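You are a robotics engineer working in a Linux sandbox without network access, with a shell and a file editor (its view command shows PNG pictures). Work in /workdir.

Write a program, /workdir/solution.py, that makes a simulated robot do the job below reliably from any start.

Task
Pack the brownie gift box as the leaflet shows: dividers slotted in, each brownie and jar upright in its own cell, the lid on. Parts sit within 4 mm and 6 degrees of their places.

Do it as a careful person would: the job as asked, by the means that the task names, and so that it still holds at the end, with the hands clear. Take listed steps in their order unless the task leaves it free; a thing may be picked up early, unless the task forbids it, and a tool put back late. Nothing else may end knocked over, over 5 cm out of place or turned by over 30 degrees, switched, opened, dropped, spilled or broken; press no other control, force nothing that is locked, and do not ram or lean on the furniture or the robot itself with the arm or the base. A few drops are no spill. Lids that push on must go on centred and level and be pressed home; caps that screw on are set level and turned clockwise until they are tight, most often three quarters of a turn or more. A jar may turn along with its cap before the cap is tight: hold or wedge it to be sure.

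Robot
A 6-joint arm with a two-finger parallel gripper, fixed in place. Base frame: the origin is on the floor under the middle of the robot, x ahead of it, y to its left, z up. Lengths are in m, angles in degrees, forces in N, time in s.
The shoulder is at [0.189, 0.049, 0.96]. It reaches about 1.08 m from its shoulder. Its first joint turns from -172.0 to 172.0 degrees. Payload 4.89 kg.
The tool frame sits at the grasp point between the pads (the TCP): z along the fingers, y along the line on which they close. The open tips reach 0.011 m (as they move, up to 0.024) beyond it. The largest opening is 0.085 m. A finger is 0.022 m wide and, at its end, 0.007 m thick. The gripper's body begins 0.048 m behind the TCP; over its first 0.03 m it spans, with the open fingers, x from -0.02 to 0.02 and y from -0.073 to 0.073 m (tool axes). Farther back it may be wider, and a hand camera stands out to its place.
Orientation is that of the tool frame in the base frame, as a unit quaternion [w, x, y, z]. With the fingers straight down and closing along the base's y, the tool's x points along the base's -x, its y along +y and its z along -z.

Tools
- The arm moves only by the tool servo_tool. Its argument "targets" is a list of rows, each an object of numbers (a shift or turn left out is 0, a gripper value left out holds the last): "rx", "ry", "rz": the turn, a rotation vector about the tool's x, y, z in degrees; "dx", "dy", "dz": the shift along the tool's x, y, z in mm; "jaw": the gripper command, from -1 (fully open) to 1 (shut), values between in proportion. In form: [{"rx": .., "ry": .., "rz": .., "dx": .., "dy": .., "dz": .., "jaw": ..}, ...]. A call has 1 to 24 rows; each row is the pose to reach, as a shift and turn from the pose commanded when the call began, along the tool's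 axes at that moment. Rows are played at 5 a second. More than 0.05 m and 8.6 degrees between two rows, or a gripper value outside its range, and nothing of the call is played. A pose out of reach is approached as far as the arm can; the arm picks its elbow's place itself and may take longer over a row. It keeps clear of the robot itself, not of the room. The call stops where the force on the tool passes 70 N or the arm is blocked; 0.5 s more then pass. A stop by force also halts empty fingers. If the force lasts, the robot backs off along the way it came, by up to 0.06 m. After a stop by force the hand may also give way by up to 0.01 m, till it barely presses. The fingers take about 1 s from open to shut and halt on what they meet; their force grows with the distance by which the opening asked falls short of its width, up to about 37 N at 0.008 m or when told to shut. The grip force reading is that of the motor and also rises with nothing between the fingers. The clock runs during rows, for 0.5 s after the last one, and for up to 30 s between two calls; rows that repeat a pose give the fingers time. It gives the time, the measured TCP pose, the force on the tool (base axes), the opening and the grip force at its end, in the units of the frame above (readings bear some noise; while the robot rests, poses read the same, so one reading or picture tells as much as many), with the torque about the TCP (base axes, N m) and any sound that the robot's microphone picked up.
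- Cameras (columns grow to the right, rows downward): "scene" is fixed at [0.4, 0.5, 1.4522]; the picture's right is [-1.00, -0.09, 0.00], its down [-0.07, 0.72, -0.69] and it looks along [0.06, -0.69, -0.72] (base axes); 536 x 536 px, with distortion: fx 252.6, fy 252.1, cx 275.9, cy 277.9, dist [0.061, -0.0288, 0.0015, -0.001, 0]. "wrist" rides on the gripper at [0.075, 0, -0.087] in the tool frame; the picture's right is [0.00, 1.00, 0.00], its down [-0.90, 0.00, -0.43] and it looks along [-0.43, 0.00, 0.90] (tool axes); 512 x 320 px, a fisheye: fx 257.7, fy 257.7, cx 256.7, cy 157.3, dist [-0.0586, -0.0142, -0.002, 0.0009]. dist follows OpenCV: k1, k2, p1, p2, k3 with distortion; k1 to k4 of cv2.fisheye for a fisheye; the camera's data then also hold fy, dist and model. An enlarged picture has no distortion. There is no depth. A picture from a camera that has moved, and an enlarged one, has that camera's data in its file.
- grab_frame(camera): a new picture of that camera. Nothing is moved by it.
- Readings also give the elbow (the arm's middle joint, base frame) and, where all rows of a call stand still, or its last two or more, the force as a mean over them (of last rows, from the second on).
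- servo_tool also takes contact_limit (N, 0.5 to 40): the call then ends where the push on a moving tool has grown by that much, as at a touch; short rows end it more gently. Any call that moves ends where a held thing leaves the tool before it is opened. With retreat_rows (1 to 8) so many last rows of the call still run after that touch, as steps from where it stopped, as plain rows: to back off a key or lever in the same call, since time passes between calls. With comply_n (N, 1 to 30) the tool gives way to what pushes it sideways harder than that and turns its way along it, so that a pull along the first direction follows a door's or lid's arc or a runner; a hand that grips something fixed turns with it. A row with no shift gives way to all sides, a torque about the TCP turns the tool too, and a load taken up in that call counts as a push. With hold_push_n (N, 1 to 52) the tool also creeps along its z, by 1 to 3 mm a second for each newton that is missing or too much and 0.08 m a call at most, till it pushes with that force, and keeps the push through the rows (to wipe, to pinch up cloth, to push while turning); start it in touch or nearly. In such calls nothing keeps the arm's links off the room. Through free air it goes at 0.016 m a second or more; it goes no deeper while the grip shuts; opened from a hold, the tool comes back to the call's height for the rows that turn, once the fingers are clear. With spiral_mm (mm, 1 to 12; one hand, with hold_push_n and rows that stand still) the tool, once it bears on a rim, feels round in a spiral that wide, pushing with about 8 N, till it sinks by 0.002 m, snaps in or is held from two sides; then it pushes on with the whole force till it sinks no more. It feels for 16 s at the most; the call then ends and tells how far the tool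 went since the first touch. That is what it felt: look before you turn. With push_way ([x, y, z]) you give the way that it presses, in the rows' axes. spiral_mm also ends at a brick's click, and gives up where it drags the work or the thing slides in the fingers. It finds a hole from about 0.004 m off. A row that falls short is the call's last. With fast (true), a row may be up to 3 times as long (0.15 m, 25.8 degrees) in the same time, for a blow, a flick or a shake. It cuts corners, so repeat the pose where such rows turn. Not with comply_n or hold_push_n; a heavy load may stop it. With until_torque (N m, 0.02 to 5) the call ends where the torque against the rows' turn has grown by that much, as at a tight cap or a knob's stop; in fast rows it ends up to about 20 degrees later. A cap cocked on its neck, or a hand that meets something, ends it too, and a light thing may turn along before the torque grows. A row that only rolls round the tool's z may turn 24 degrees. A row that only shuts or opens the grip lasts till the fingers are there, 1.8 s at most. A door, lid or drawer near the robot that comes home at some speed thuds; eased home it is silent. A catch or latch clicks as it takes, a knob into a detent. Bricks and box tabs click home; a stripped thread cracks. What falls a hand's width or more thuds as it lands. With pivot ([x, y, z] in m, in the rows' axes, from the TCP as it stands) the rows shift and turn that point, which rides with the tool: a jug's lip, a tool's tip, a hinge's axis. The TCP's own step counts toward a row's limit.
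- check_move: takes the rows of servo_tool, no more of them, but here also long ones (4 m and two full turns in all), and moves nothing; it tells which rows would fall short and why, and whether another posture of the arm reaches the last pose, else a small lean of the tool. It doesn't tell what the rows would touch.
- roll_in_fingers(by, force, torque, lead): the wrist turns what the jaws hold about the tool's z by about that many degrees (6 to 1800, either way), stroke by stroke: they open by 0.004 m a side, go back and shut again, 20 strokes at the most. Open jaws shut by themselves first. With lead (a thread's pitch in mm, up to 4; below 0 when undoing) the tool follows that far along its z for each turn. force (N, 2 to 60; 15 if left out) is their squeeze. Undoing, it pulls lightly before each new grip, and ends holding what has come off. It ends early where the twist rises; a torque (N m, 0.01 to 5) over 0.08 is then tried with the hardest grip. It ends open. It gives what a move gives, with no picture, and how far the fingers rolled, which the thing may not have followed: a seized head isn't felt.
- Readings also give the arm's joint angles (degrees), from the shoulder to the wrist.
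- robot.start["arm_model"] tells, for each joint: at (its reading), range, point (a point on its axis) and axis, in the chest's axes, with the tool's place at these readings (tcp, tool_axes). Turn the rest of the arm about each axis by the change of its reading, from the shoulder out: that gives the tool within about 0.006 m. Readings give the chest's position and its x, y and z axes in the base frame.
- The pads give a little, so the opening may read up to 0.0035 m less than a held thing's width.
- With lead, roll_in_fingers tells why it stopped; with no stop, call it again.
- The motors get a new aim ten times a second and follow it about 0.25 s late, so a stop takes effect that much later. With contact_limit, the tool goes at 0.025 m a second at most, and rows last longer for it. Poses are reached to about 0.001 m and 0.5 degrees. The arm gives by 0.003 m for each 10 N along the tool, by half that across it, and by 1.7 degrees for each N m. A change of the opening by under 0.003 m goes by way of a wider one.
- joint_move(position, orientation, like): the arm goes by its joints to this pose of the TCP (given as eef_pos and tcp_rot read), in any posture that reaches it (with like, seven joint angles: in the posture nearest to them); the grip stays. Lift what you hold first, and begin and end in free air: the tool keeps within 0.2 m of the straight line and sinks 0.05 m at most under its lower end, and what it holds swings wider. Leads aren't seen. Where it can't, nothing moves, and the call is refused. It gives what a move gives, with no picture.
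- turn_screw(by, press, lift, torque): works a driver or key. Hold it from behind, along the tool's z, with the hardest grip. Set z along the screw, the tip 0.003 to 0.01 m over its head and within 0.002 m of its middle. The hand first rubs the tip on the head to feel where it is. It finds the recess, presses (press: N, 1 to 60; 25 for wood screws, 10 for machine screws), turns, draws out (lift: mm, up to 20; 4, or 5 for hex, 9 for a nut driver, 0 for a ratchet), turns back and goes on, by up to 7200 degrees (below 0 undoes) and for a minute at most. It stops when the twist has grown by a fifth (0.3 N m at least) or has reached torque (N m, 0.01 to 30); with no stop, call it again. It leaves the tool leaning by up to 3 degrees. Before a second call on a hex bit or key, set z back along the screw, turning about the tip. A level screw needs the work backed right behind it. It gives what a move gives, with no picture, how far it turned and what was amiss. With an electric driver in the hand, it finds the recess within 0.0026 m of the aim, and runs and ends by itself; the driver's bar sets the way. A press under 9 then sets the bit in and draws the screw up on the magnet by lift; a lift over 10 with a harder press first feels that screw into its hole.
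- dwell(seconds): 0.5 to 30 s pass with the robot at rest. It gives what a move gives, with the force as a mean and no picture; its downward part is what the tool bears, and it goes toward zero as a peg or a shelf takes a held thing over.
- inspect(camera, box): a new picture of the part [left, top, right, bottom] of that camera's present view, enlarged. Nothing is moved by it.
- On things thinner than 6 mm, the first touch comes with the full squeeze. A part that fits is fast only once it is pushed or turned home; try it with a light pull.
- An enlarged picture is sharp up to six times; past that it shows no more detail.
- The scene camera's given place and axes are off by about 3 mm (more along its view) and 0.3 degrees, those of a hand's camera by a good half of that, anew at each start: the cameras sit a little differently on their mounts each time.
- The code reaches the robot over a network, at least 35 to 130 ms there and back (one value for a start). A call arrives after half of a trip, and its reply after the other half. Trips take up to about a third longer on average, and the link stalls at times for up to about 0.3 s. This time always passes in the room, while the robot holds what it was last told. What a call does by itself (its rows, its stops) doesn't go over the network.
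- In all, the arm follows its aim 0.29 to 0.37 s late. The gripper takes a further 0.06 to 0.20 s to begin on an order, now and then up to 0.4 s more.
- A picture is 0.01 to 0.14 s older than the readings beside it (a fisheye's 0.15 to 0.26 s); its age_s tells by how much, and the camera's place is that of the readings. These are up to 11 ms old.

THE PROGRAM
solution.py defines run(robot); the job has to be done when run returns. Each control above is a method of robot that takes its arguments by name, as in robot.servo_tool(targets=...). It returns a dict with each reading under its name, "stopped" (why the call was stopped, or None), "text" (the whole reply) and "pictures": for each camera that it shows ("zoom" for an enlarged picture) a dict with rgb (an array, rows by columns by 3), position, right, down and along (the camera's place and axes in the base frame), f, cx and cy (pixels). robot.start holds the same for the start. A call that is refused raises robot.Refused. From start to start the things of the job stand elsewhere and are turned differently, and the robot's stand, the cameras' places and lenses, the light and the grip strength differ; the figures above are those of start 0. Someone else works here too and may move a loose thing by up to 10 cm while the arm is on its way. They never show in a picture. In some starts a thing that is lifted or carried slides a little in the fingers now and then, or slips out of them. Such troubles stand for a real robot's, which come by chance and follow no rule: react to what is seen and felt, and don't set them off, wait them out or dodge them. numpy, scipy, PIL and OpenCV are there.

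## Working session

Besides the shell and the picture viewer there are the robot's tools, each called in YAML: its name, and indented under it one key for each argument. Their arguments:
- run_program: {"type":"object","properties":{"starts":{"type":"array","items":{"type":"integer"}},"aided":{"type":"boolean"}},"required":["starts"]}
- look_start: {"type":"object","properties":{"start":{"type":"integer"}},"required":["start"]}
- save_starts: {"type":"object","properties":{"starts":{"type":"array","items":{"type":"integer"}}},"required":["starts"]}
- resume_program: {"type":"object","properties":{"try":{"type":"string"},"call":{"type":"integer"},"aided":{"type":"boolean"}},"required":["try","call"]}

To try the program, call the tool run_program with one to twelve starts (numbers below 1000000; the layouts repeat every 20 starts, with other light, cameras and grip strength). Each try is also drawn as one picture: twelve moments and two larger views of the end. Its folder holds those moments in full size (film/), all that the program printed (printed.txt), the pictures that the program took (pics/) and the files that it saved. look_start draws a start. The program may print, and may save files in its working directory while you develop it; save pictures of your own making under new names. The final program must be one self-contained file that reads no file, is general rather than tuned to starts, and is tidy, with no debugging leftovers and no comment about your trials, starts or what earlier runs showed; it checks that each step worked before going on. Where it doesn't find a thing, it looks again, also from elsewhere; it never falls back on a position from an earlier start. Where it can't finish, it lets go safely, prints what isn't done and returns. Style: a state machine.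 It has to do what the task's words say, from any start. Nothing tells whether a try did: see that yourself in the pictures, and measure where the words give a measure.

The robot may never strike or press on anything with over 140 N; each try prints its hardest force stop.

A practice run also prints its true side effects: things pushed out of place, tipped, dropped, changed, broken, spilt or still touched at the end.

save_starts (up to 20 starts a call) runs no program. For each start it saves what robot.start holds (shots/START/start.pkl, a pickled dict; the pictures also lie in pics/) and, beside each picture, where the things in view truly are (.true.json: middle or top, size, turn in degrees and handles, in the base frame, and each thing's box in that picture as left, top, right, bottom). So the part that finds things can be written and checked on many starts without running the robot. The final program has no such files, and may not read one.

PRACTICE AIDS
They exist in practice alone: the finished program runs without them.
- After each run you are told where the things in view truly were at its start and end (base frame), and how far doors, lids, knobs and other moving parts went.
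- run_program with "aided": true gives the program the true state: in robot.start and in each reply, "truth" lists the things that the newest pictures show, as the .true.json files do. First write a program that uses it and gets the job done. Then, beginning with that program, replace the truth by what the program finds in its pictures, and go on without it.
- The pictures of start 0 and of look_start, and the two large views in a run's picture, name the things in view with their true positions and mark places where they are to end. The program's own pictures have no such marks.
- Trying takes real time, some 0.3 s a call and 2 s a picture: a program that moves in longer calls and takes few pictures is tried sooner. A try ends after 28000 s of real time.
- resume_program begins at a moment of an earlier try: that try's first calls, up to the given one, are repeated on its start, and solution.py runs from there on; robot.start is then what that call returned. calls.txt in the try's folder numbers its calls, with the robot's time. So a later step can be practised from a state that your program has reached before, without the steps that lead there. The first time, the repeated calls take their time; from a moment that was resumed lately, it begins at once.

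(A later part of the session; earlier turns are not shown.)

run_program:
  starts: [180,181,182,183,184,185,186,187,188,189]
  aided: false

```text
start 180: the program ran to its end; ended at 757 s after 627 calls; force stops 0; side effects: none; picture: runs/074_start180/film.png
truly, at the start (base frame, m): long gold divider middle [0.525, 0.299, 0.762], turned 18.0 degrees; long gold divider middle [0.536, 0.265, 0.762], turned 18.0 degrees; short gold divider middle [0.548, 0.231, 0.762], turned 18.0 degrees; short gold divider middle [0.559, 0.197, 0.762], turned 18.0 degrees; short gold divider middle [0.571, 0.162, 0.762], turned 18.0 degrees; toffee sauce jar middle [0.389, -0.162, 0.757], turned -148.0 degrees; toffee sauce jar middle [0.425, -0.285, 0.761], turned -151.0 degrees; toffee brownie middle [0.655, -0.217, 0.761], turned -133.0 degrees; toffee brownie middle [0.807, -0.428, 0.755], turned 157.0 degrees; toffee brownie middle [0.382, -0.364, 0.755], turned 13.0 degrees; toffee brownie middle [0.589, -0.415, 0.761], turned 42.0 degrees; pistachio brownie middle [0.466, -0.19, 0.76], turned -30.0 degrees; pistachio brownie middle [0.681, -0.089, 0.757], turned -4.0 degrees; raspberry brownie middle [0.629, -0.314, 0.761], turned -23.0 degrees; raspberry brownie middle [0.708, 0.093, 0.755], turned -98.0 degrees; blondie middle [0.73, -0.267, 0.761], turned -101.0 degrees
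truly, at the end (base frame, m): long gold divider middle [0.535, -0.041, 0.765], turned 90.0 degrees; long gold divider middle [0.585, -0.041, 0.765], turned 90.0 degrees; short gold divider middle [0.56, -0.041, 0.765], turned 0.0 degrees; short gold divider middle [0.56, -0.091, 0.765], turned 0.0 degrees; short gold divider middle [0.56, 0.008, 0.765], turned 0.0 degrees; toffee sauce jar middle [0.56, -0.017, 0.765], turned -145.0 degrees; toffee sauce jar middle [0.56, -0.066, 0.765], turned -148.0 degrees; toffee brownie middle [0.562, 0.034, 0.763], turned -180.0 degrees; toffee brownie middle [0.559, -0.115, 0.763], turned 90.0 degrees; toffee brownie middle [0.609, -0.016, 0.763], turned 0.0 degrees; toffee brownie middle [0.51, -0.065, 0.763], turned 1.0 degrees; pistachio brownie middle [0.51, -0.016, 0.763], turned -90.0 degrees; pistachio brownie middle [0.611, -0.066, 0.763], turned -2.0 degrees; raspberry brownie middle [0.51, -0.117, 0.763], turned 0.0 degrees; raspberry brownie middle [0.61, 0.033, 0.763], turned -93.0 degrees; blondie middle [0.609, -0.117, 0.763], turned -90.0 degrees
Setback in grasp (short divider due): the part did not come along.
The box is packed and its lid is on.

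start 181: the program ran to its end; ended at 704 s after 585 calls; force stops 0; side effects: none; picture: runs/074_start181/film.png
truly, at the start (base frame, m): long gold divider middle [0.682, 0.172, 0.762], turned -5.0 degrees; long gold divider middle [0.679, 0.136, 0.762], turned -5.0 degrees; short gold divider middle [0.676, 0.1, 0.762], turned -5.0 degrees; short gold divider middle [0.673, 0.065, 0.762], turned -5.0 degrees; short gold divider middle [0.669, 0.029, 0.762], turned -5.0 degrees; toffee sauce jar middle [0.694, -0.498, 0.763], turned 4.0 degrees; toffee sauce jar middle [0.572, -0.303, 0.76], turned 134.0 degrees; toffee brownie middle [0.731, -0.337, 0.761], turned 180.0 degrees; toffee brownie middle [0.536, -0.473, 0.755], turned 115.0 degrees; toffee brownie middle [0.55, -0.033, 0.755], turned 139.0 degrees; toffee brownie middle [0.772, -0.569, 0.755], turned -94.0 degrees; pistachio brownie middle [0.659, -0.294, 0.76], turned -104.0 degrees; pistachio brownie middle [0.854, -0.378, 0.761], turned -39.0 degrees; raspberry brownie middle [0.716, -0.425, 0.761], turned 84.0 degrees; raspberry brownie middle [0.952, -0.541, 0.755], turned 85.0 degrees; blondie middle [0.847, -0.048, 0.755], turned -143.0 degrees
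truly, at the end (base frame, m): long gold divider middle [0.686, -0.141, 0.765], turned -90.0 degrees; long gold divider middle [0.736, -0.141, 0.765], turned -90.0 degrees; short gold divider middle [0.711, -0.141, 0.765], turned 0.0 degrees; short gold divider middle [0.711, -0.191, 0.765], turned 0.0 degrees; short gold divider middle [0.71, -0.091, 0.765], turned 0.0 degrees; toffee sauce jar middle [0.711, -0.167, 0.765], turned 4.0 degrees; toffee sauce jar middle [0.711, -0.116, 0.765], turned 136.0 degrees; toffee brownie middle [0.761, -0.117, 0.763], turned -178.0 degrees; toffee brownie middle [0.66, -0.166, 0.763], turned 89.0 degrees; toffee brownie middle [0.711, -0.066, 0.763], turned 89.0 degrees; toffee brownie middle [0.711, -0.216, 0.763], turned -90.0 degrees; pistachio brownie middle [0.662, -0.117, 0.763], turned -180.0 degrees; pistachio brownie middle [0.761, -0.167, 0.763], turned 0.0 degrees; raspberry brownie middle [0.761, -0.066, 0.763], turned 90.0 degrees; raspberry brownie middle [0.662, -0.216, 0.763], turned 88.0 degrees; blondie middle [0.66, -0.066, 0.763], turned -179.0 degrees
The box is packed and its lid is on.

start 182: the program ran to its end; ended at 748 s after 600 calls; force stops 0; side effects: none; picture: runs/074_start182/film.png
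truly, at the start (base frame, m): long gold divider middle [0.591, 0.229, 0.762], turned -18.0 degrees; long gold divider middle [0.58, 0.194, 0.762], turned -18.0 degrees; short gold divider middle [0.569, 0.16, 0.762], turned -18.0 degrees; short gold divider middle [0.558, 0.126, 0.762], turned -18.0 degrees; short gold divider middle [0.547, 0.091, 0.762], turned -18.0 degrees; toffee sauce jar middle [0.761, -0.092, 0.757], turned 4.0 degrees; toffee sauce jar middle [0.547, -0.521, 0.757], turned 62.0 degrees; toffee brownie middle [0.443, -0.272, 0.755], turned -99.0 degrees; toffee brownie middle [0.457, 0.004, 0.755], turned 164.0 degrees; toffee brownie middle [0.791, -0.299, 0.76], turned 95.0 degrees; toffee brownie middle [0.452, -0.502, 0.755], turned 49.0 degrees; pistachio brownie middle [0.448, -0.15, 0.755], turned -164.0 degrees; pistachio brownie middle [0.48, -0.357, 0.76], turned -144.0 degrees; raspberry brownie middle [0.9, -0.474, 0.755], turned -172.0 degrees; raspberry brownie middle [0.669, -0.432, 0.761], turned 69.0 degrees; blondie middle [0.549, -0.283, 0.761], turned -102.0 degrees
truly, at the end (base frame, m): long gold divider middle [0.586, -0.089, 0.765], turned -90.0 degrees; long gold divider middle [0.636, -0.089, 0.765], turned -90.0 degrees; short gold divider middle [0.611, -0.089, 0.765], turned 0.0 degrees; short gold divider middle [0.61, -0.139, 0.765], turned 0.0 degrees; short gold divider middle [0.611, -0.04, 0.765], turned 0.0 degrees; toffee sauce jar middle [0.61, -0.064, 0.765], turned 1.0 degrees; toffee sauce jar middle [0.61, -0.114, 0.765], turned 61.0 degrees; toffee brownie middle [0.561, -0.114, 0.763], turned -88.0 degrees; toffee brownie middle [0.61, -0.015, 0.763], turned 89.0 degrees; toffee brownie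 middle [0.661, -0.065, 0.763], turned 91.0 degrees; toffee brownie middle [0.611, -0.164, 0.763], turned 88.0 degrees; pistachio brownie middle [0.661, -0.115, 0.763], turned -180.0 degrees; pistachio brownie middle [0.561, -0.065, 0.763], turned -180.0 degrees; raspberry brownie middle [0.561, -0.164, 0.763], turned -1.0 degrees; raspberry brownie middle [0.661, -0.015, 0.763], turned 90.0 degrees; blondie middle [0.661, -0.165, 0.763], turned -88.0 degrees
The box is packed and its lid is on.

start 183: the program ran to its end; ended at 649 s after 689 calls; force stops 0; side effects: none; picture: runs/074_start183/film.png
truly, at the start (base frame, m): long gold divider middle [0.525, -0.156, 0.762], turned -59.0 degrees; long gold divider middle [0.494, -0.175, 0.762], turned -59.0 degrees; short gold divider middle [0.463, -0.193, 0.762], turned -59.0 degrees; short gold divider middle [0.432, -0.212, 0.762], turned -59.0 degrees; short gold divider middle [0.401, -0.23, 0.762], turned -59.0 degrees; toffee sauce jar middle [0.104, -0.397, 0.757], turned -53.0 degrees; toffee sauce jar middle [0.076, -0.568, 0.763], turned -157.0 degrees; toffee brownie middle [0.022, -0.661, 0.761], turned 13.0 degrees; toffee brownie middle [0.059, -0.749, 0.759], turned 26.0 degrees; toffee brownie middle [-0.096, -0.575, 0.755], turned -96.0 degrees; toffee brownie middle [0.163, -0.546, 0.761], turned 86.0 degrees; pistachio brownie middle [0.029, -0.481, 0.758], turned 108.0 degrees; pistachio brownie middle [0.201, -0.896, 0.755], turned -152.0 degrees; raspberry brownie middle [-0.052, -0.519, 0.755], turned 149.0 degrees; raspberry brownie middle [0.321, -0.613, 0.755], turned 144.0 degrees; blondie middle [0.236, -0.709, 0.761], turned -80.0 degrees
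truly, at the end (base frame, m): long gold divider middle [0.278, -0.407, 0.765], turned -135.0 degrees; long gold divider middle [0.314, -0.442, 0.765], turned -135.0 degrees; short gold divider middle [0.261, -0.46, 0.765], turned -45.0 degrees; short gold divider middle [0.332, -0.39, 0.765], turned -45.0 degrees; toffee sauce jar middle [0.314, -0.407, 0.765], turned -55.0 degrees; toffee sauce jar middle [0.279, -0.443, 0.765], turned -156.0 degrees; toffee brownie middle [0.349, -0.443, 0.763], turned 45.0 degrees; toffee brownie middle [0.349, -0.372, 0.763], turned 43.0 degrees; toffee brownie middle [0.243, -0.476, 0.768], turned -44.0 degrees; toffee brownie middle [0.244, -0.407, 0.763], turned 46.0 degrees; pistachio brownie middle [0.314, -0.478, 0.763], turned 46.0 degrees; pistachio brownie middle [0.279, -0.373, 0.763], turned 45.0 degrees; raspberry brownie middle [0.207, -0.443, 0.763], turned 133.0 degrees; raspberry brownie middle [0.385, -0.409, 0.763], turned 135.0 degrees; blondie middle [0.316, -0.338, 0.763], turned -46.0 degrees; blondie middle [0.279, -0.514, 0.763], turned -135.0 degrees
Setback in insert (toffee brownie due): the part did not go in.
The box is packed and its lid is on.

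start 184: the program ran to its end; ended at 669 s after 590 calls; force stops 0; side effects: none; picture: runs/074_start184/film.png
truly, at the start (base frame, m): long gold divider middle [0.666, 0.308, 0.762], turned -19.0 degrees; long gold divider middle [0.654, 0.274, 0.762], turned -19.0 degrees; short gold divider middle [0.642, 0.24, 0.762], turned -19.0 degrees; short gold divider middle [0.631, 0.206, 0.762], turned -19.0 degrees; short gold divider middle [0.619, 0.172, 0.762], turned -19.0 degrees; toffee sauce jar middle [0.761, -0.434, 0.761], turned 105.0 degrees; toffee sauce jar middle [0.506, -0.164, 0.757], turned -80.0 degrees; toffee brownie middle [0.481, -0.295, 0.755], turned -51.0 degrees; toffee brownie middle [0.666, -0.252, 0.761], turned 180.0 degrees; toffee brownie middle [0.603, -0.322, 0.761], turned -108.0 degrees; toffee brownie middle [0.505, -0.418, 0.755], turned 46.0 degrees; pistachio brownie middle [0.811, -0.354, 0.761], turned -7.0 degrees; pistachio brownie middle [0.917, -0.43, 0.755], turned 79.0 degrees; raspberry brownie middle [0.718, -0.332, 0.761], turned 28.0 degrees; raspberry brownie middle [0.632, -0.457, 0.755], turned -117.0 degrees; blondie middle [0.821, 0.046, 0.755], turned -23.0 degrees
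truly, at the end (base frame, m): long gold divider middle [0.635, -0.04, 0.765], turned -90.0 degrees; long gold divider middle [0.685, -0.04, 0.765], turned -90.0 degrees; short gold divider middle [0.661, -0.041, 0.765], turned 0.0 degrees; short gold divider middle [0.661, -0.09, 0.765], turned 0.0 degrees; short gold divider middle [0.66, 0.01, 0.765], turned 0.0 degrees; toffee sauce jar middle [0.659, -0.064, 0.765], turned 109.0 degrees; toffee sauce jar middle [0.659, -0.016, 0.765], turned -78.0 degrees; toffee brownie middle [0.66, 0.035, 0.763], turned 0.0 degrees; toffee brownie middle [0.71, -0.016, 0.763], turned -180.0 degrees; toffee brownie middle [0.61, -0.066, 0.763], turned -90.0 degrees; toffee brownie middle [0.661, -0.116, 0.763], turned 2.0 degrees; pistachio brownie middle [0.711, -0.065, 0.763], turned 0.0 degrees; pistachio brownie middle [0.61, -0.016, 0.763], turned 178.0 degrees; raspberry brownie middle [0.711, 0.035, 0.763], turned 4.0 degrees; raspberry brownie middle [0.612, -0.115, 0.763], turned -90.0 degrees; blondie middle [0.71, -0.116, 0.763], turned 0.0 degrees
The box is packed and its lid is on.

start 185: the program ran to its end; ended at 759 s after 604 calls; force stops 0; side effects: none; picture: runs/074_start185/film.png
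truly, at the start (base frame, m): long gold divider middle [0.491, 0.219, 0.762], turned 4.0 degrees; long gold divider middle [0.493, 0.183, 0.762], turned 4.0 degrees; short gold divider middle [0.496, 0.147, 0.762], turned 4.0 degrees; short gold divider middle [0.499, 0.111, 0.762], turned 4.0 degrees; short gold divider middle [0.502, 0.075, 0.762], turned 4.0 degrees; toffee sauce jar middle [0.534, -0.497, 0.763], turned -89.0 degrees; toffee sauce jar middle [0.517, -0.378, 0.763], turned 58.0 degrees; toffee brownie middle [0.397, -0.382, 0.755], turned -39.0 degrees; toffee brownie middle [0.401, -0.276, 0.755], turned -98.0 degrees; toffee brownie middle [0.395, -0.205, 0.755], turned -66.0 degrees; toffee brownie middle [0.592, -0.576, 0.755], turned 97.0 degrees; pistachio brownie middle [0.509, -0.57, 0.755], turned 18.0 degrees; pistachio brownie middle [0.383, -0.472, 0.755], turned -24.0 degrees; raspberry brownie middle [0.703, -0.567, 0.755], turned -156.0 degrees; raspberry brownie middle [0.638, -0.479, 0.761], turned 76.0 degrees; blondie middle [0.84, -0.484, 0.755], turned 25.0 degrees
truly, at the end (base frame, m): long gold divider middle [0.536, -0.14, 0.765], turned 90.0 degrees; long gold divider middle [0.585, -0.14, 0.765], turned 90.0 degrees; short gold divider middle [0.561, -0.14, 0.765], turned 0.0 degrees; short gold divider middle [0.561, -0.191, 0.765], turned 0.0 degrees; short gold divider middle [0.561, -0.091, 0.765], turned 0.0 degrees; toffee sauce jar middle [0.56, -0.165, 0.765], turned -82.0 degrees; toffee sauce jar middle [0.56, -0.114, 0.765], turned 56.0 degrees; toffee brownie middle [0.562, -0.065, 0.763], turned 0.0 degrees; toffee brownie middle [0.61, -0.116, 0.763], turned -90.0 degrees; toffee brownie middle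 [0.512, -0.165, 0.763], turned -90.0 degrees; toffee brownie middle [0.56, -0.215, 0.763], turned 91.0 degrees; pistachio brownie middle [0.511, -0.115, 0.763], turned 90.0 degrees; pistachio brownie middle [0.612, -0.164, 0.763], turned 0.0 degrees; raspberry brownie middle [0.511, -0.215, 0.763], turned -180.0 degrees; raspberry brownie middle [0.61, -0.065, 0.763], turned 90.0 degrees; blondie middle [0.511, -0.065, 0.763], turned 1.0 degrees
Setback in grasp (toffee brownie due): stopped in row 1: the force on the tool changed by as much as was asked; the commanded pose now lies on the row's line, as far along as the tool got.
The box is packed and its lid is on.

start 186: the program ran to its end; ended at 766 s after 654 calls; force stops 0; side effects: none; picture: runs/074_start186/film.png
truly, at the start (base frame, m): long gold divider middle [0.612, 0.129, 0.762], turned 1.0 degrees; long gold divider middle [0.613, 0.093, 0.762], turned 1.0 degrees; short gold divider middle [0.614, 0.057, 0.762], turned 1.0 degrees; short gold divider middle [0.615, 0.021, 0.762], turned 1.0 degrees; short gold divider middle [0.616, -0.015, 0.762], turned 1.0 degrees; toffee sauce jar middle [0.518, -0.169, 0.757], turned -98.0 degrees; toffee sauce jar middle [0.66, -0.572, 0.763], turned -79.0 degrees; toffee brownie middle [0.55, -0.586, 0.759], turned 17.0 degrees; toffee brownie middle [0.491, -0.233, 0.755], turned -19.0 degrees; toffee brownie middle [0.528, -0.335, 0.758], turned 96.0 degrees; toffee brownie middle [0.478, -0.526, 0.755], turned 93.0 degrees; pistachio brownie middle [0.489, -0.437, 0.755], turned 1.0 degrees; pistachio brownie middle [0.829, -0.54, 0.761], turned 93.0 degrees; raspberry brownie middle [0.655, -0.446, 0.761], turned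 8.0 degrees; raspberry brownie middle [0.752, -0.338, 0.76], turned 140.0 degrees; blondie middle [0.888, -0.606, 0.755], turned -164.0 degrees
truly, at the end (base frame, m): long gold divider middle [0.636, -0.19, 0.765], turned 90.0 degrees; long gold divider middle [0.686, -0.19, 0.765], turned 90.0 degrees; short gold divider middle [0.661, -0.241, 0.765], turned 0.0 degrees; short gold divider middle [0.661, -0.14, 0.765], turned 0.0 degrees; toffee sauce jar middle [0.662, -0.165, 0.765], turned -100.0 degrees; toffee sauce jar middle [0.66, -0.216, 0.765], turned -79.0 degrees; toffee brownie middle [0.662, -0.266, 0.763], turned -1.0 degrees; toffee brownie middle [0.66, -0.116, 0.763], turned -90.0 degrees; toffee brownie middle [0.611, -0.216, 0.763], turned 92.0 degrees; toffee brownie middle [0.71, -0.166, 0.763], turned 90.0 degrees; pistachio brownie middle [0.712, -0.214, 0.763], turned -1.0 degrees; pistachio brownie middle [0.611, -0.166, 0.763], turned 90.0 degrees; raspberry brownie middle [0.711, -0.116, 0.763], turned 0.0 degrees; raspberry brownie middle [0.612, -0.267, 0.763], turned -180.0 degrees; blondie middle [0.61, -0.116, 0.763], turned -179.0 degrees; blondie middle [0.711, -0.265, 0.763], turned 3.0 degrees
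Setback in grasp (long divider due): stopped in row 6: the held thing left the tool; the commanded pose is now the measured one.
Setback in insert (long divider due): the part did not go in.
The box is packed and its lid is on.

start 187: the program ran to its end; ended at 739 s after 616 calls; force stops 0; side effects: none; picture: runs/074_start187/film.png
truly, at the start (base frame, m): long gold divider middle [0.446, 0.215, 0.762], turned -2.0 degrees; long gold divider middle [0.444, 0.179, 0.762], turned -2.0 degrees; short gold divider middle [0.443, 0.143, 0.762], turned -2.0 degrees; short gold divider middle [0.442, 0.107, 0.762], turned -2.0 degrees; short gold divider middle [0.44, 0.071, 0.762], turned -2.0 degrees; toffee sauce jar middle [0.345, -0.179, 0.757], turned -33.0 degrees; toffee sauce jar middle [0.567, -0.243, 0.762], turned -67.0 degrees; toffee brownie middle [0.532, -0.503, 0.755], turned 18.0 degrees; toffee brownie middle [0.349, -0.497, 0.755], turned -169.0 degrees; toffee brownie middle [0.344, -0.256, 0.755], turned 13.0 degrees; toffee brownie middle [0.498, -0.395, 0.761], turned 143.0 degrees; pistachio brownie middle [0.505, -0.258, 0.761], turned 80.0 degrees; pistachio brownie middle [0.654, -0.522, 0.755], turned 70.0 degrees; raspberry brownie middle [0.648, -0.441, 0.761], turned 61.0 degrees; raspberry brownie middle [0.456, -0.471, 0.761], turned 28.0 degrees; blondie middle [0.368, -0.341, 0.759], turned 61.0 degrees
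truly, at the end (base frame, m): long gold divider middle [0.486, -0.089, 0.765], turned -90.0 degrees; long gold divider middle [0.536, -0.089, 0.765], turned -90.0 degrees; short gold divider middle [0.511, -0.089, 0.765], turned 0.0 degrees; short gold divider middle [0.511, -0.139, 0.765], turned 0.0 degrees; short gold divider middle [0.51, -0.039, 0.765], turned 0.0 degrees; toffee sauce jar middle [0.511, -0.066, 0.765], turned -34.0 degrees; toffee sauce jar middle [0.511, -0.114, 0.765], turned -69.0 degrees; toffee brownie middle [0.511, -0.166, 0.763], turned -1.0 degrees; toffee brownie middle [0.512, -0.013, 0.763], turned 178.0 degrees; toffee brownie middle [0.561, -0.065, 0.763], turned -2.0 degrees; toffee brownie middle [0.46, -0.113, 0.763], turned 179.0 degrees; pistachio brownie middle [0.562, -0.116, 0.763], turned 88.0 degrees; pistachio brownie middle [0.462, -0.064, 0.763], turned -1.0 degrees; raspberry brownie middle [0.459, -0.164, 0.763], turned 85.0 degrees; raspberry brownie middle [0.562, -0.015, 0.763], turned 0.0 degrees; blondie middle [0.462, -0.015, 0.763], turned 90.0 degrees
Setback in grasp (jar due): the fingers did not close on the part.
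The box is packed and its lid is on.

start 188: the program ran to its end; ended at 745 s after 644 calls; force stops 0; side effects: none; picture: runs/074_start188/film.png
truly, at the start (base frame, m): long gold divider middle [0.66, 0.21, 0.762], turned -25.0 degrees; long gold divider middle [0.645, 0.178, 0.762], turned -25.0 degrees; short gold divider middle [0.63, 0.145, 0.762], turned -25.0 degrees; short gold divider middle [0.615, 0.113, 0.762], turned -25.0 degrees; short gold divider middle [0.599, 0.08, 0.762], turned -25.0 degrees; toffee sauce jar middle [0.519, -0.519, 0.76], turned 1.0 degrees; toffee sauce jar middle [0.825, -0.531, 0.762], turned 71.0 degrees; toffee brownie middle [0.722, -0.355, 0.761], turned 177.0 degrees; toffee brownie middle [0.536, -0.22, 0.757], turned 7.0 degrees; toffee brownie middle [0.722, -0.453, 0.761], turned 48.0 degrees; toffee brownie middle [0.513, -0.3, 0.758], turned 26.0 degrees; pistachio brownie middle [0.804, -0.135, 0.755], turned -92.0 degrees; pistachio brownie middle [0.645, -0.568, 0.755], turned -105.0 degrees; raspberry brownie middle [0.82, -0.25, 0.755], turned 39.0 degrees; raspberry brownie middle [0.825, -0.362, 0.761], turned 85.0 degrees; blondie middle [0.753, -0.554, 0.758], turned 136.0 degrees
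truly, at the end (base frame, m): long gold divider middle [0.636, -0.141, 0.765], turned -90.0 degrees; long gold divider middle [0.686, -0.141, 0.765], turned -90.0 degrees; short gold divider middle [0.661, -0.141, 0.765], turned 0.0 degrees; short gold divider middle [0.661, -0.191, 0.765], turned 0.0 degrees; short gold divider middle [0.661, -0.091, 0.765], turned 0.0 degrees; toffee sauce jar middle [0.661, -0.117, 0.765], turned 1.0 degrees; toffee sauce jar middle [0.659, -0.164, 0.765], turned 71.0 degrees; toffee brownie middle [0.711, -0.117, 0.763], turned 180.0 degrees; toffee brownie middle [0.611, -0.165, 0.763], turned 0.0 degrees; toffee brownie middle [0.661, -0.217, 0.763], turned 0.0 degrees; toffee brownie middle [0.661, -0.066, 0.763], turned 88.0 degrees; pistachio brownie middle [0.711, -0.166, 0.763], turned -89.0 degrees; pistachio brownie middle [0.612, -0.116, 0.763], turned -180.0 degrees; raspberry brownie middle [0.61, -0.215, 0.763], turned -1.0 degrees; raspberry brownie middle [0.711, -0.066, 0.763], turned 88.0 degrees; blondie middle [0.612, -0.066, 0.763], turned -180.0 degrees
Setback in insert (long divider due): the part did not go in.
Setback in grasp (jar due): stopped in row 6: the held thing left the tool; the commanded pose is now the measured one.
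Setback in grasp (toffee brownie due): stopped in row 6: the held thing left the tool; the commanded pose is now the measured one.
Setback in grasp (blondie due): stopped in row 6: the held thing left the tool; the commanded pose is now the measured one.
The box is packed and its lid is on.

start 189: the program ran to its end; ended at 691 s after 548 calls; force stops 0; side effects: none; picture: runs/074_start189/film.png
truly, at the start (base frame, m): long gold divider middle [0.603, 0.23, 0.762], turned 14.0 degrees; long gold divider middle [0.612, 0.195, 0.762], turned 14.0 degrees; short gold divider middle [0.621, 0.16, 0.762], turned 14.0 degrees; short gold divider middle [0.63, 0.125, 0.762], turned 14.0 degrees; short gold divider middle [0.639, 0.09, 0.762], turned 14.0 degrees; toffee sauce jar middle [0.516, -0.206, 0.757], turned -175.0 degrees; toffee sauce jar middle [0.505, -0.065, 0.757], turned 130.0 degrees; toffee brownie middle [0.779, -0.26, 0.761], turned 43.0 degrees; toffee brownie middle [0.603, -0.368, 0.761], turned 48.0 degrees; toffee brownie middle [0.492, -0.497, 0.755], turned 13.0 degrees; toffee brownie middle [0.598, -0.515, 0.755], turned -103.0 degrees; pistachio brownie middle [0.827, -0.108, 0.755], turned 60.0 degrees; pistachio brownie middle [0.68, -0.52, 0.755], turned 73.0 degrees; raspberry brownie middle [0.49, -0.364, 0.755], turned -179.0 degrees; raspberry brownie middle [0.828, -0.187, 0.755], turned -2.0 degrees; blondie middle [0.827, -0.374, 0.761], turned 13.0 degrees
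truly, at the end (base frame, m): long gold divider middle [0.636, -0.089, 0.765], turned 90.0 degrees; long gold divider middle [0.686, -0.089, 0.765], turned 90.0 degrees; short gold divider middle [0.661, -0.089, 0.765], turned 0.0 degrees; short gold divider middle [0.66, -0.14, 0.765], turned 0.0 degrees; short gold divider middle [0.661, -0.039, 0.765], turned 0.0 degrees; toffee sauce jar middle [0.661, -0.065, 0.765], turned -174.0 degrees; toffee sauce jar middle [0.662, -0.114, 0.765], turned 129.0 degrees; toffee brownie middle [0.611, -0.113, 0.763], turned -2.0 degrees; toffee brownie middle [0.711, -0.065, 0.763], turned 88.0 degrees; toffee brownie middle [0.663, -0.014, 0.763], turned 0.0 degrees; toffee brownie middle [0.659, -0.165, 0.763], turned -90.0 degrees; pistachio brownie middle [0.712, -0.115, 0.763], turned 89.0 degrees; pistachio brownie middle [0.61, -0.063, 0.763], turned -180.0 degrees; raspberry brownie middle [0.71, -0.015, 0.763], turned -178.0 degrees; raspberry brownie middle [0.609, -0.163, 0.763], turned -1.0 degrees; blondie middle [0.71, -0.166, 0.763], turned 0.0 degrees
The box is packed and its lid is on.
```

```bash
cd /workdir && ls runs/074_start183 && cat runs/074_start183/printed.txt && ls runs/074_start183/film && ls runs/074_start183/pics | wc -l && ls runs/074_start183/pics | tail -150 | tr '\n' ' '; ls src; cat build.sh
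```

```text
calls.txt
film
film.png
pics
printed.txt
solution.py
Setback in insert (toffee brownie due): the part did not go in.
The box is packed and its lid is on.
00_0s.png
01_25s.png
02_74s.png
03_106s.png
04_136s.png
05_174s.png
06_218s.png
07_275s.png
08_342s.png
09_448s.png
10_552s.png
11_649s.png
210
190_zoom.json 190_zoom.png 200_zoom.json 200_zoom.png 205_zoom.json 205_zoom.png 212_zoom.json 212_zoom.png 213_zoom.json 213_zoom.png 217_zoom.json 217_zoom.png 221_zoom.json 221_zoom.png 231_zoom.json 231_zoom.png 236_zoom.json 236_zoom.png 242_zoom.json 242_zoom.png 243_zoom.json 243_zoom.png 248_zoom.json 248_zoom.png 273_zoom.json 273_zoom.png 283_zoom.json 283_zoom.png 288_zoom.json 288_zoom.png 294_zoom.json 294_zoom.png 295_zoom.json 295_zoom.png 300_zoom.json 300_zoom.png 324_zoom.json 324_zoom.png 333_zoom.json 333_zoom.png 339_zoom.json 339_zoom.png 345_zoom.json 345_zoom.png 346_zoom.json 346_zoom.png 350_zoom.json 350_zoom.png 374_zoom.json 374_zoom.png 388_zoom.json 388_zoom.png 394_zoom.json 394_zoom.png 400_zoom.json 400_zoom.png 401_zoom.json 401_zoom.png 405_zoom.json 405_zoom.png 428_zoom.json 428_zoom.png 456_zoom.json 456_zoom.png 465_zoom.json 465_zoom.png 470_zoom.json 470_zoom.png 476_zoom.json 476_zoom.png 477_zoom.json 477_zoom.png 482_zoom.json 482_zoom.png 492_zoom.json 492_zoom.png 507_zoom.json 507_zoom.png 513_zoom.json 513_zoom.png 519_zoom.json 519_zoom.png 520_zoom.json 520_zoom.png 524_zoom.json 524_zoom.png 529_zoom.json 529_zoom.png 547_zoom.json 547_zoom.png 552_zoom.json 552_zoom.png 558_zoom.json 558_zoom.png 559_zoom.json 559_zoom.png 565_zoom.json 565_zoom.png 579_zoom.json 579_zoom.png 588_zoom.json 588_zoom.png 594_zoom.json 594_zoom.png 600_zoom.json 600_zoom.png 601_zoom.json 601_zoom.png 605_zoom.json 605_zoom.png 618_zoom.json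 618_zoom.png 636_zoom.json 636_zoom.png 642_zoom.json 642_zoom.png 648_zoom.json 648_zoom.png 649_zoom.json 649_zoom.png 653_zoom.json 653_zoom.png 658_zoom.json 658_zoom.png 667_zoom.json 667_zoom.png 673_zoom.json 673_zoom.png 679_zoom.json 679_zoom.png 680_zoom.json 680_zoom.png 684_zoom.json 684_zoom.png 688_zoom.json 688_zoom.png 697_zoom.json 697_zoom.png 703_zoom.json 703_zoom.png 709_zoom.json 709_zoom.png 710_zoom.json 710_zoom.png 714_zoom.json 714_zoom.png 723_zoom.json 723_zoom.png 734_zoom.json 734_zoom.png 00_head.txt
05_dbg.py
10_geom.py
20_arm.py
30_view.py
40_fit.py
50_motion.py
55_room.py
60_parts.py
65_find.py
70_bench.py
80_job.py
#!/bin/bash
# build.sh [main]: development build
cd /workdir; cat src/10_geom.py src/05_dbg.py $(ls src/[2-9]*.py) $1 > solution.py; cp solution.py t_core.py
```

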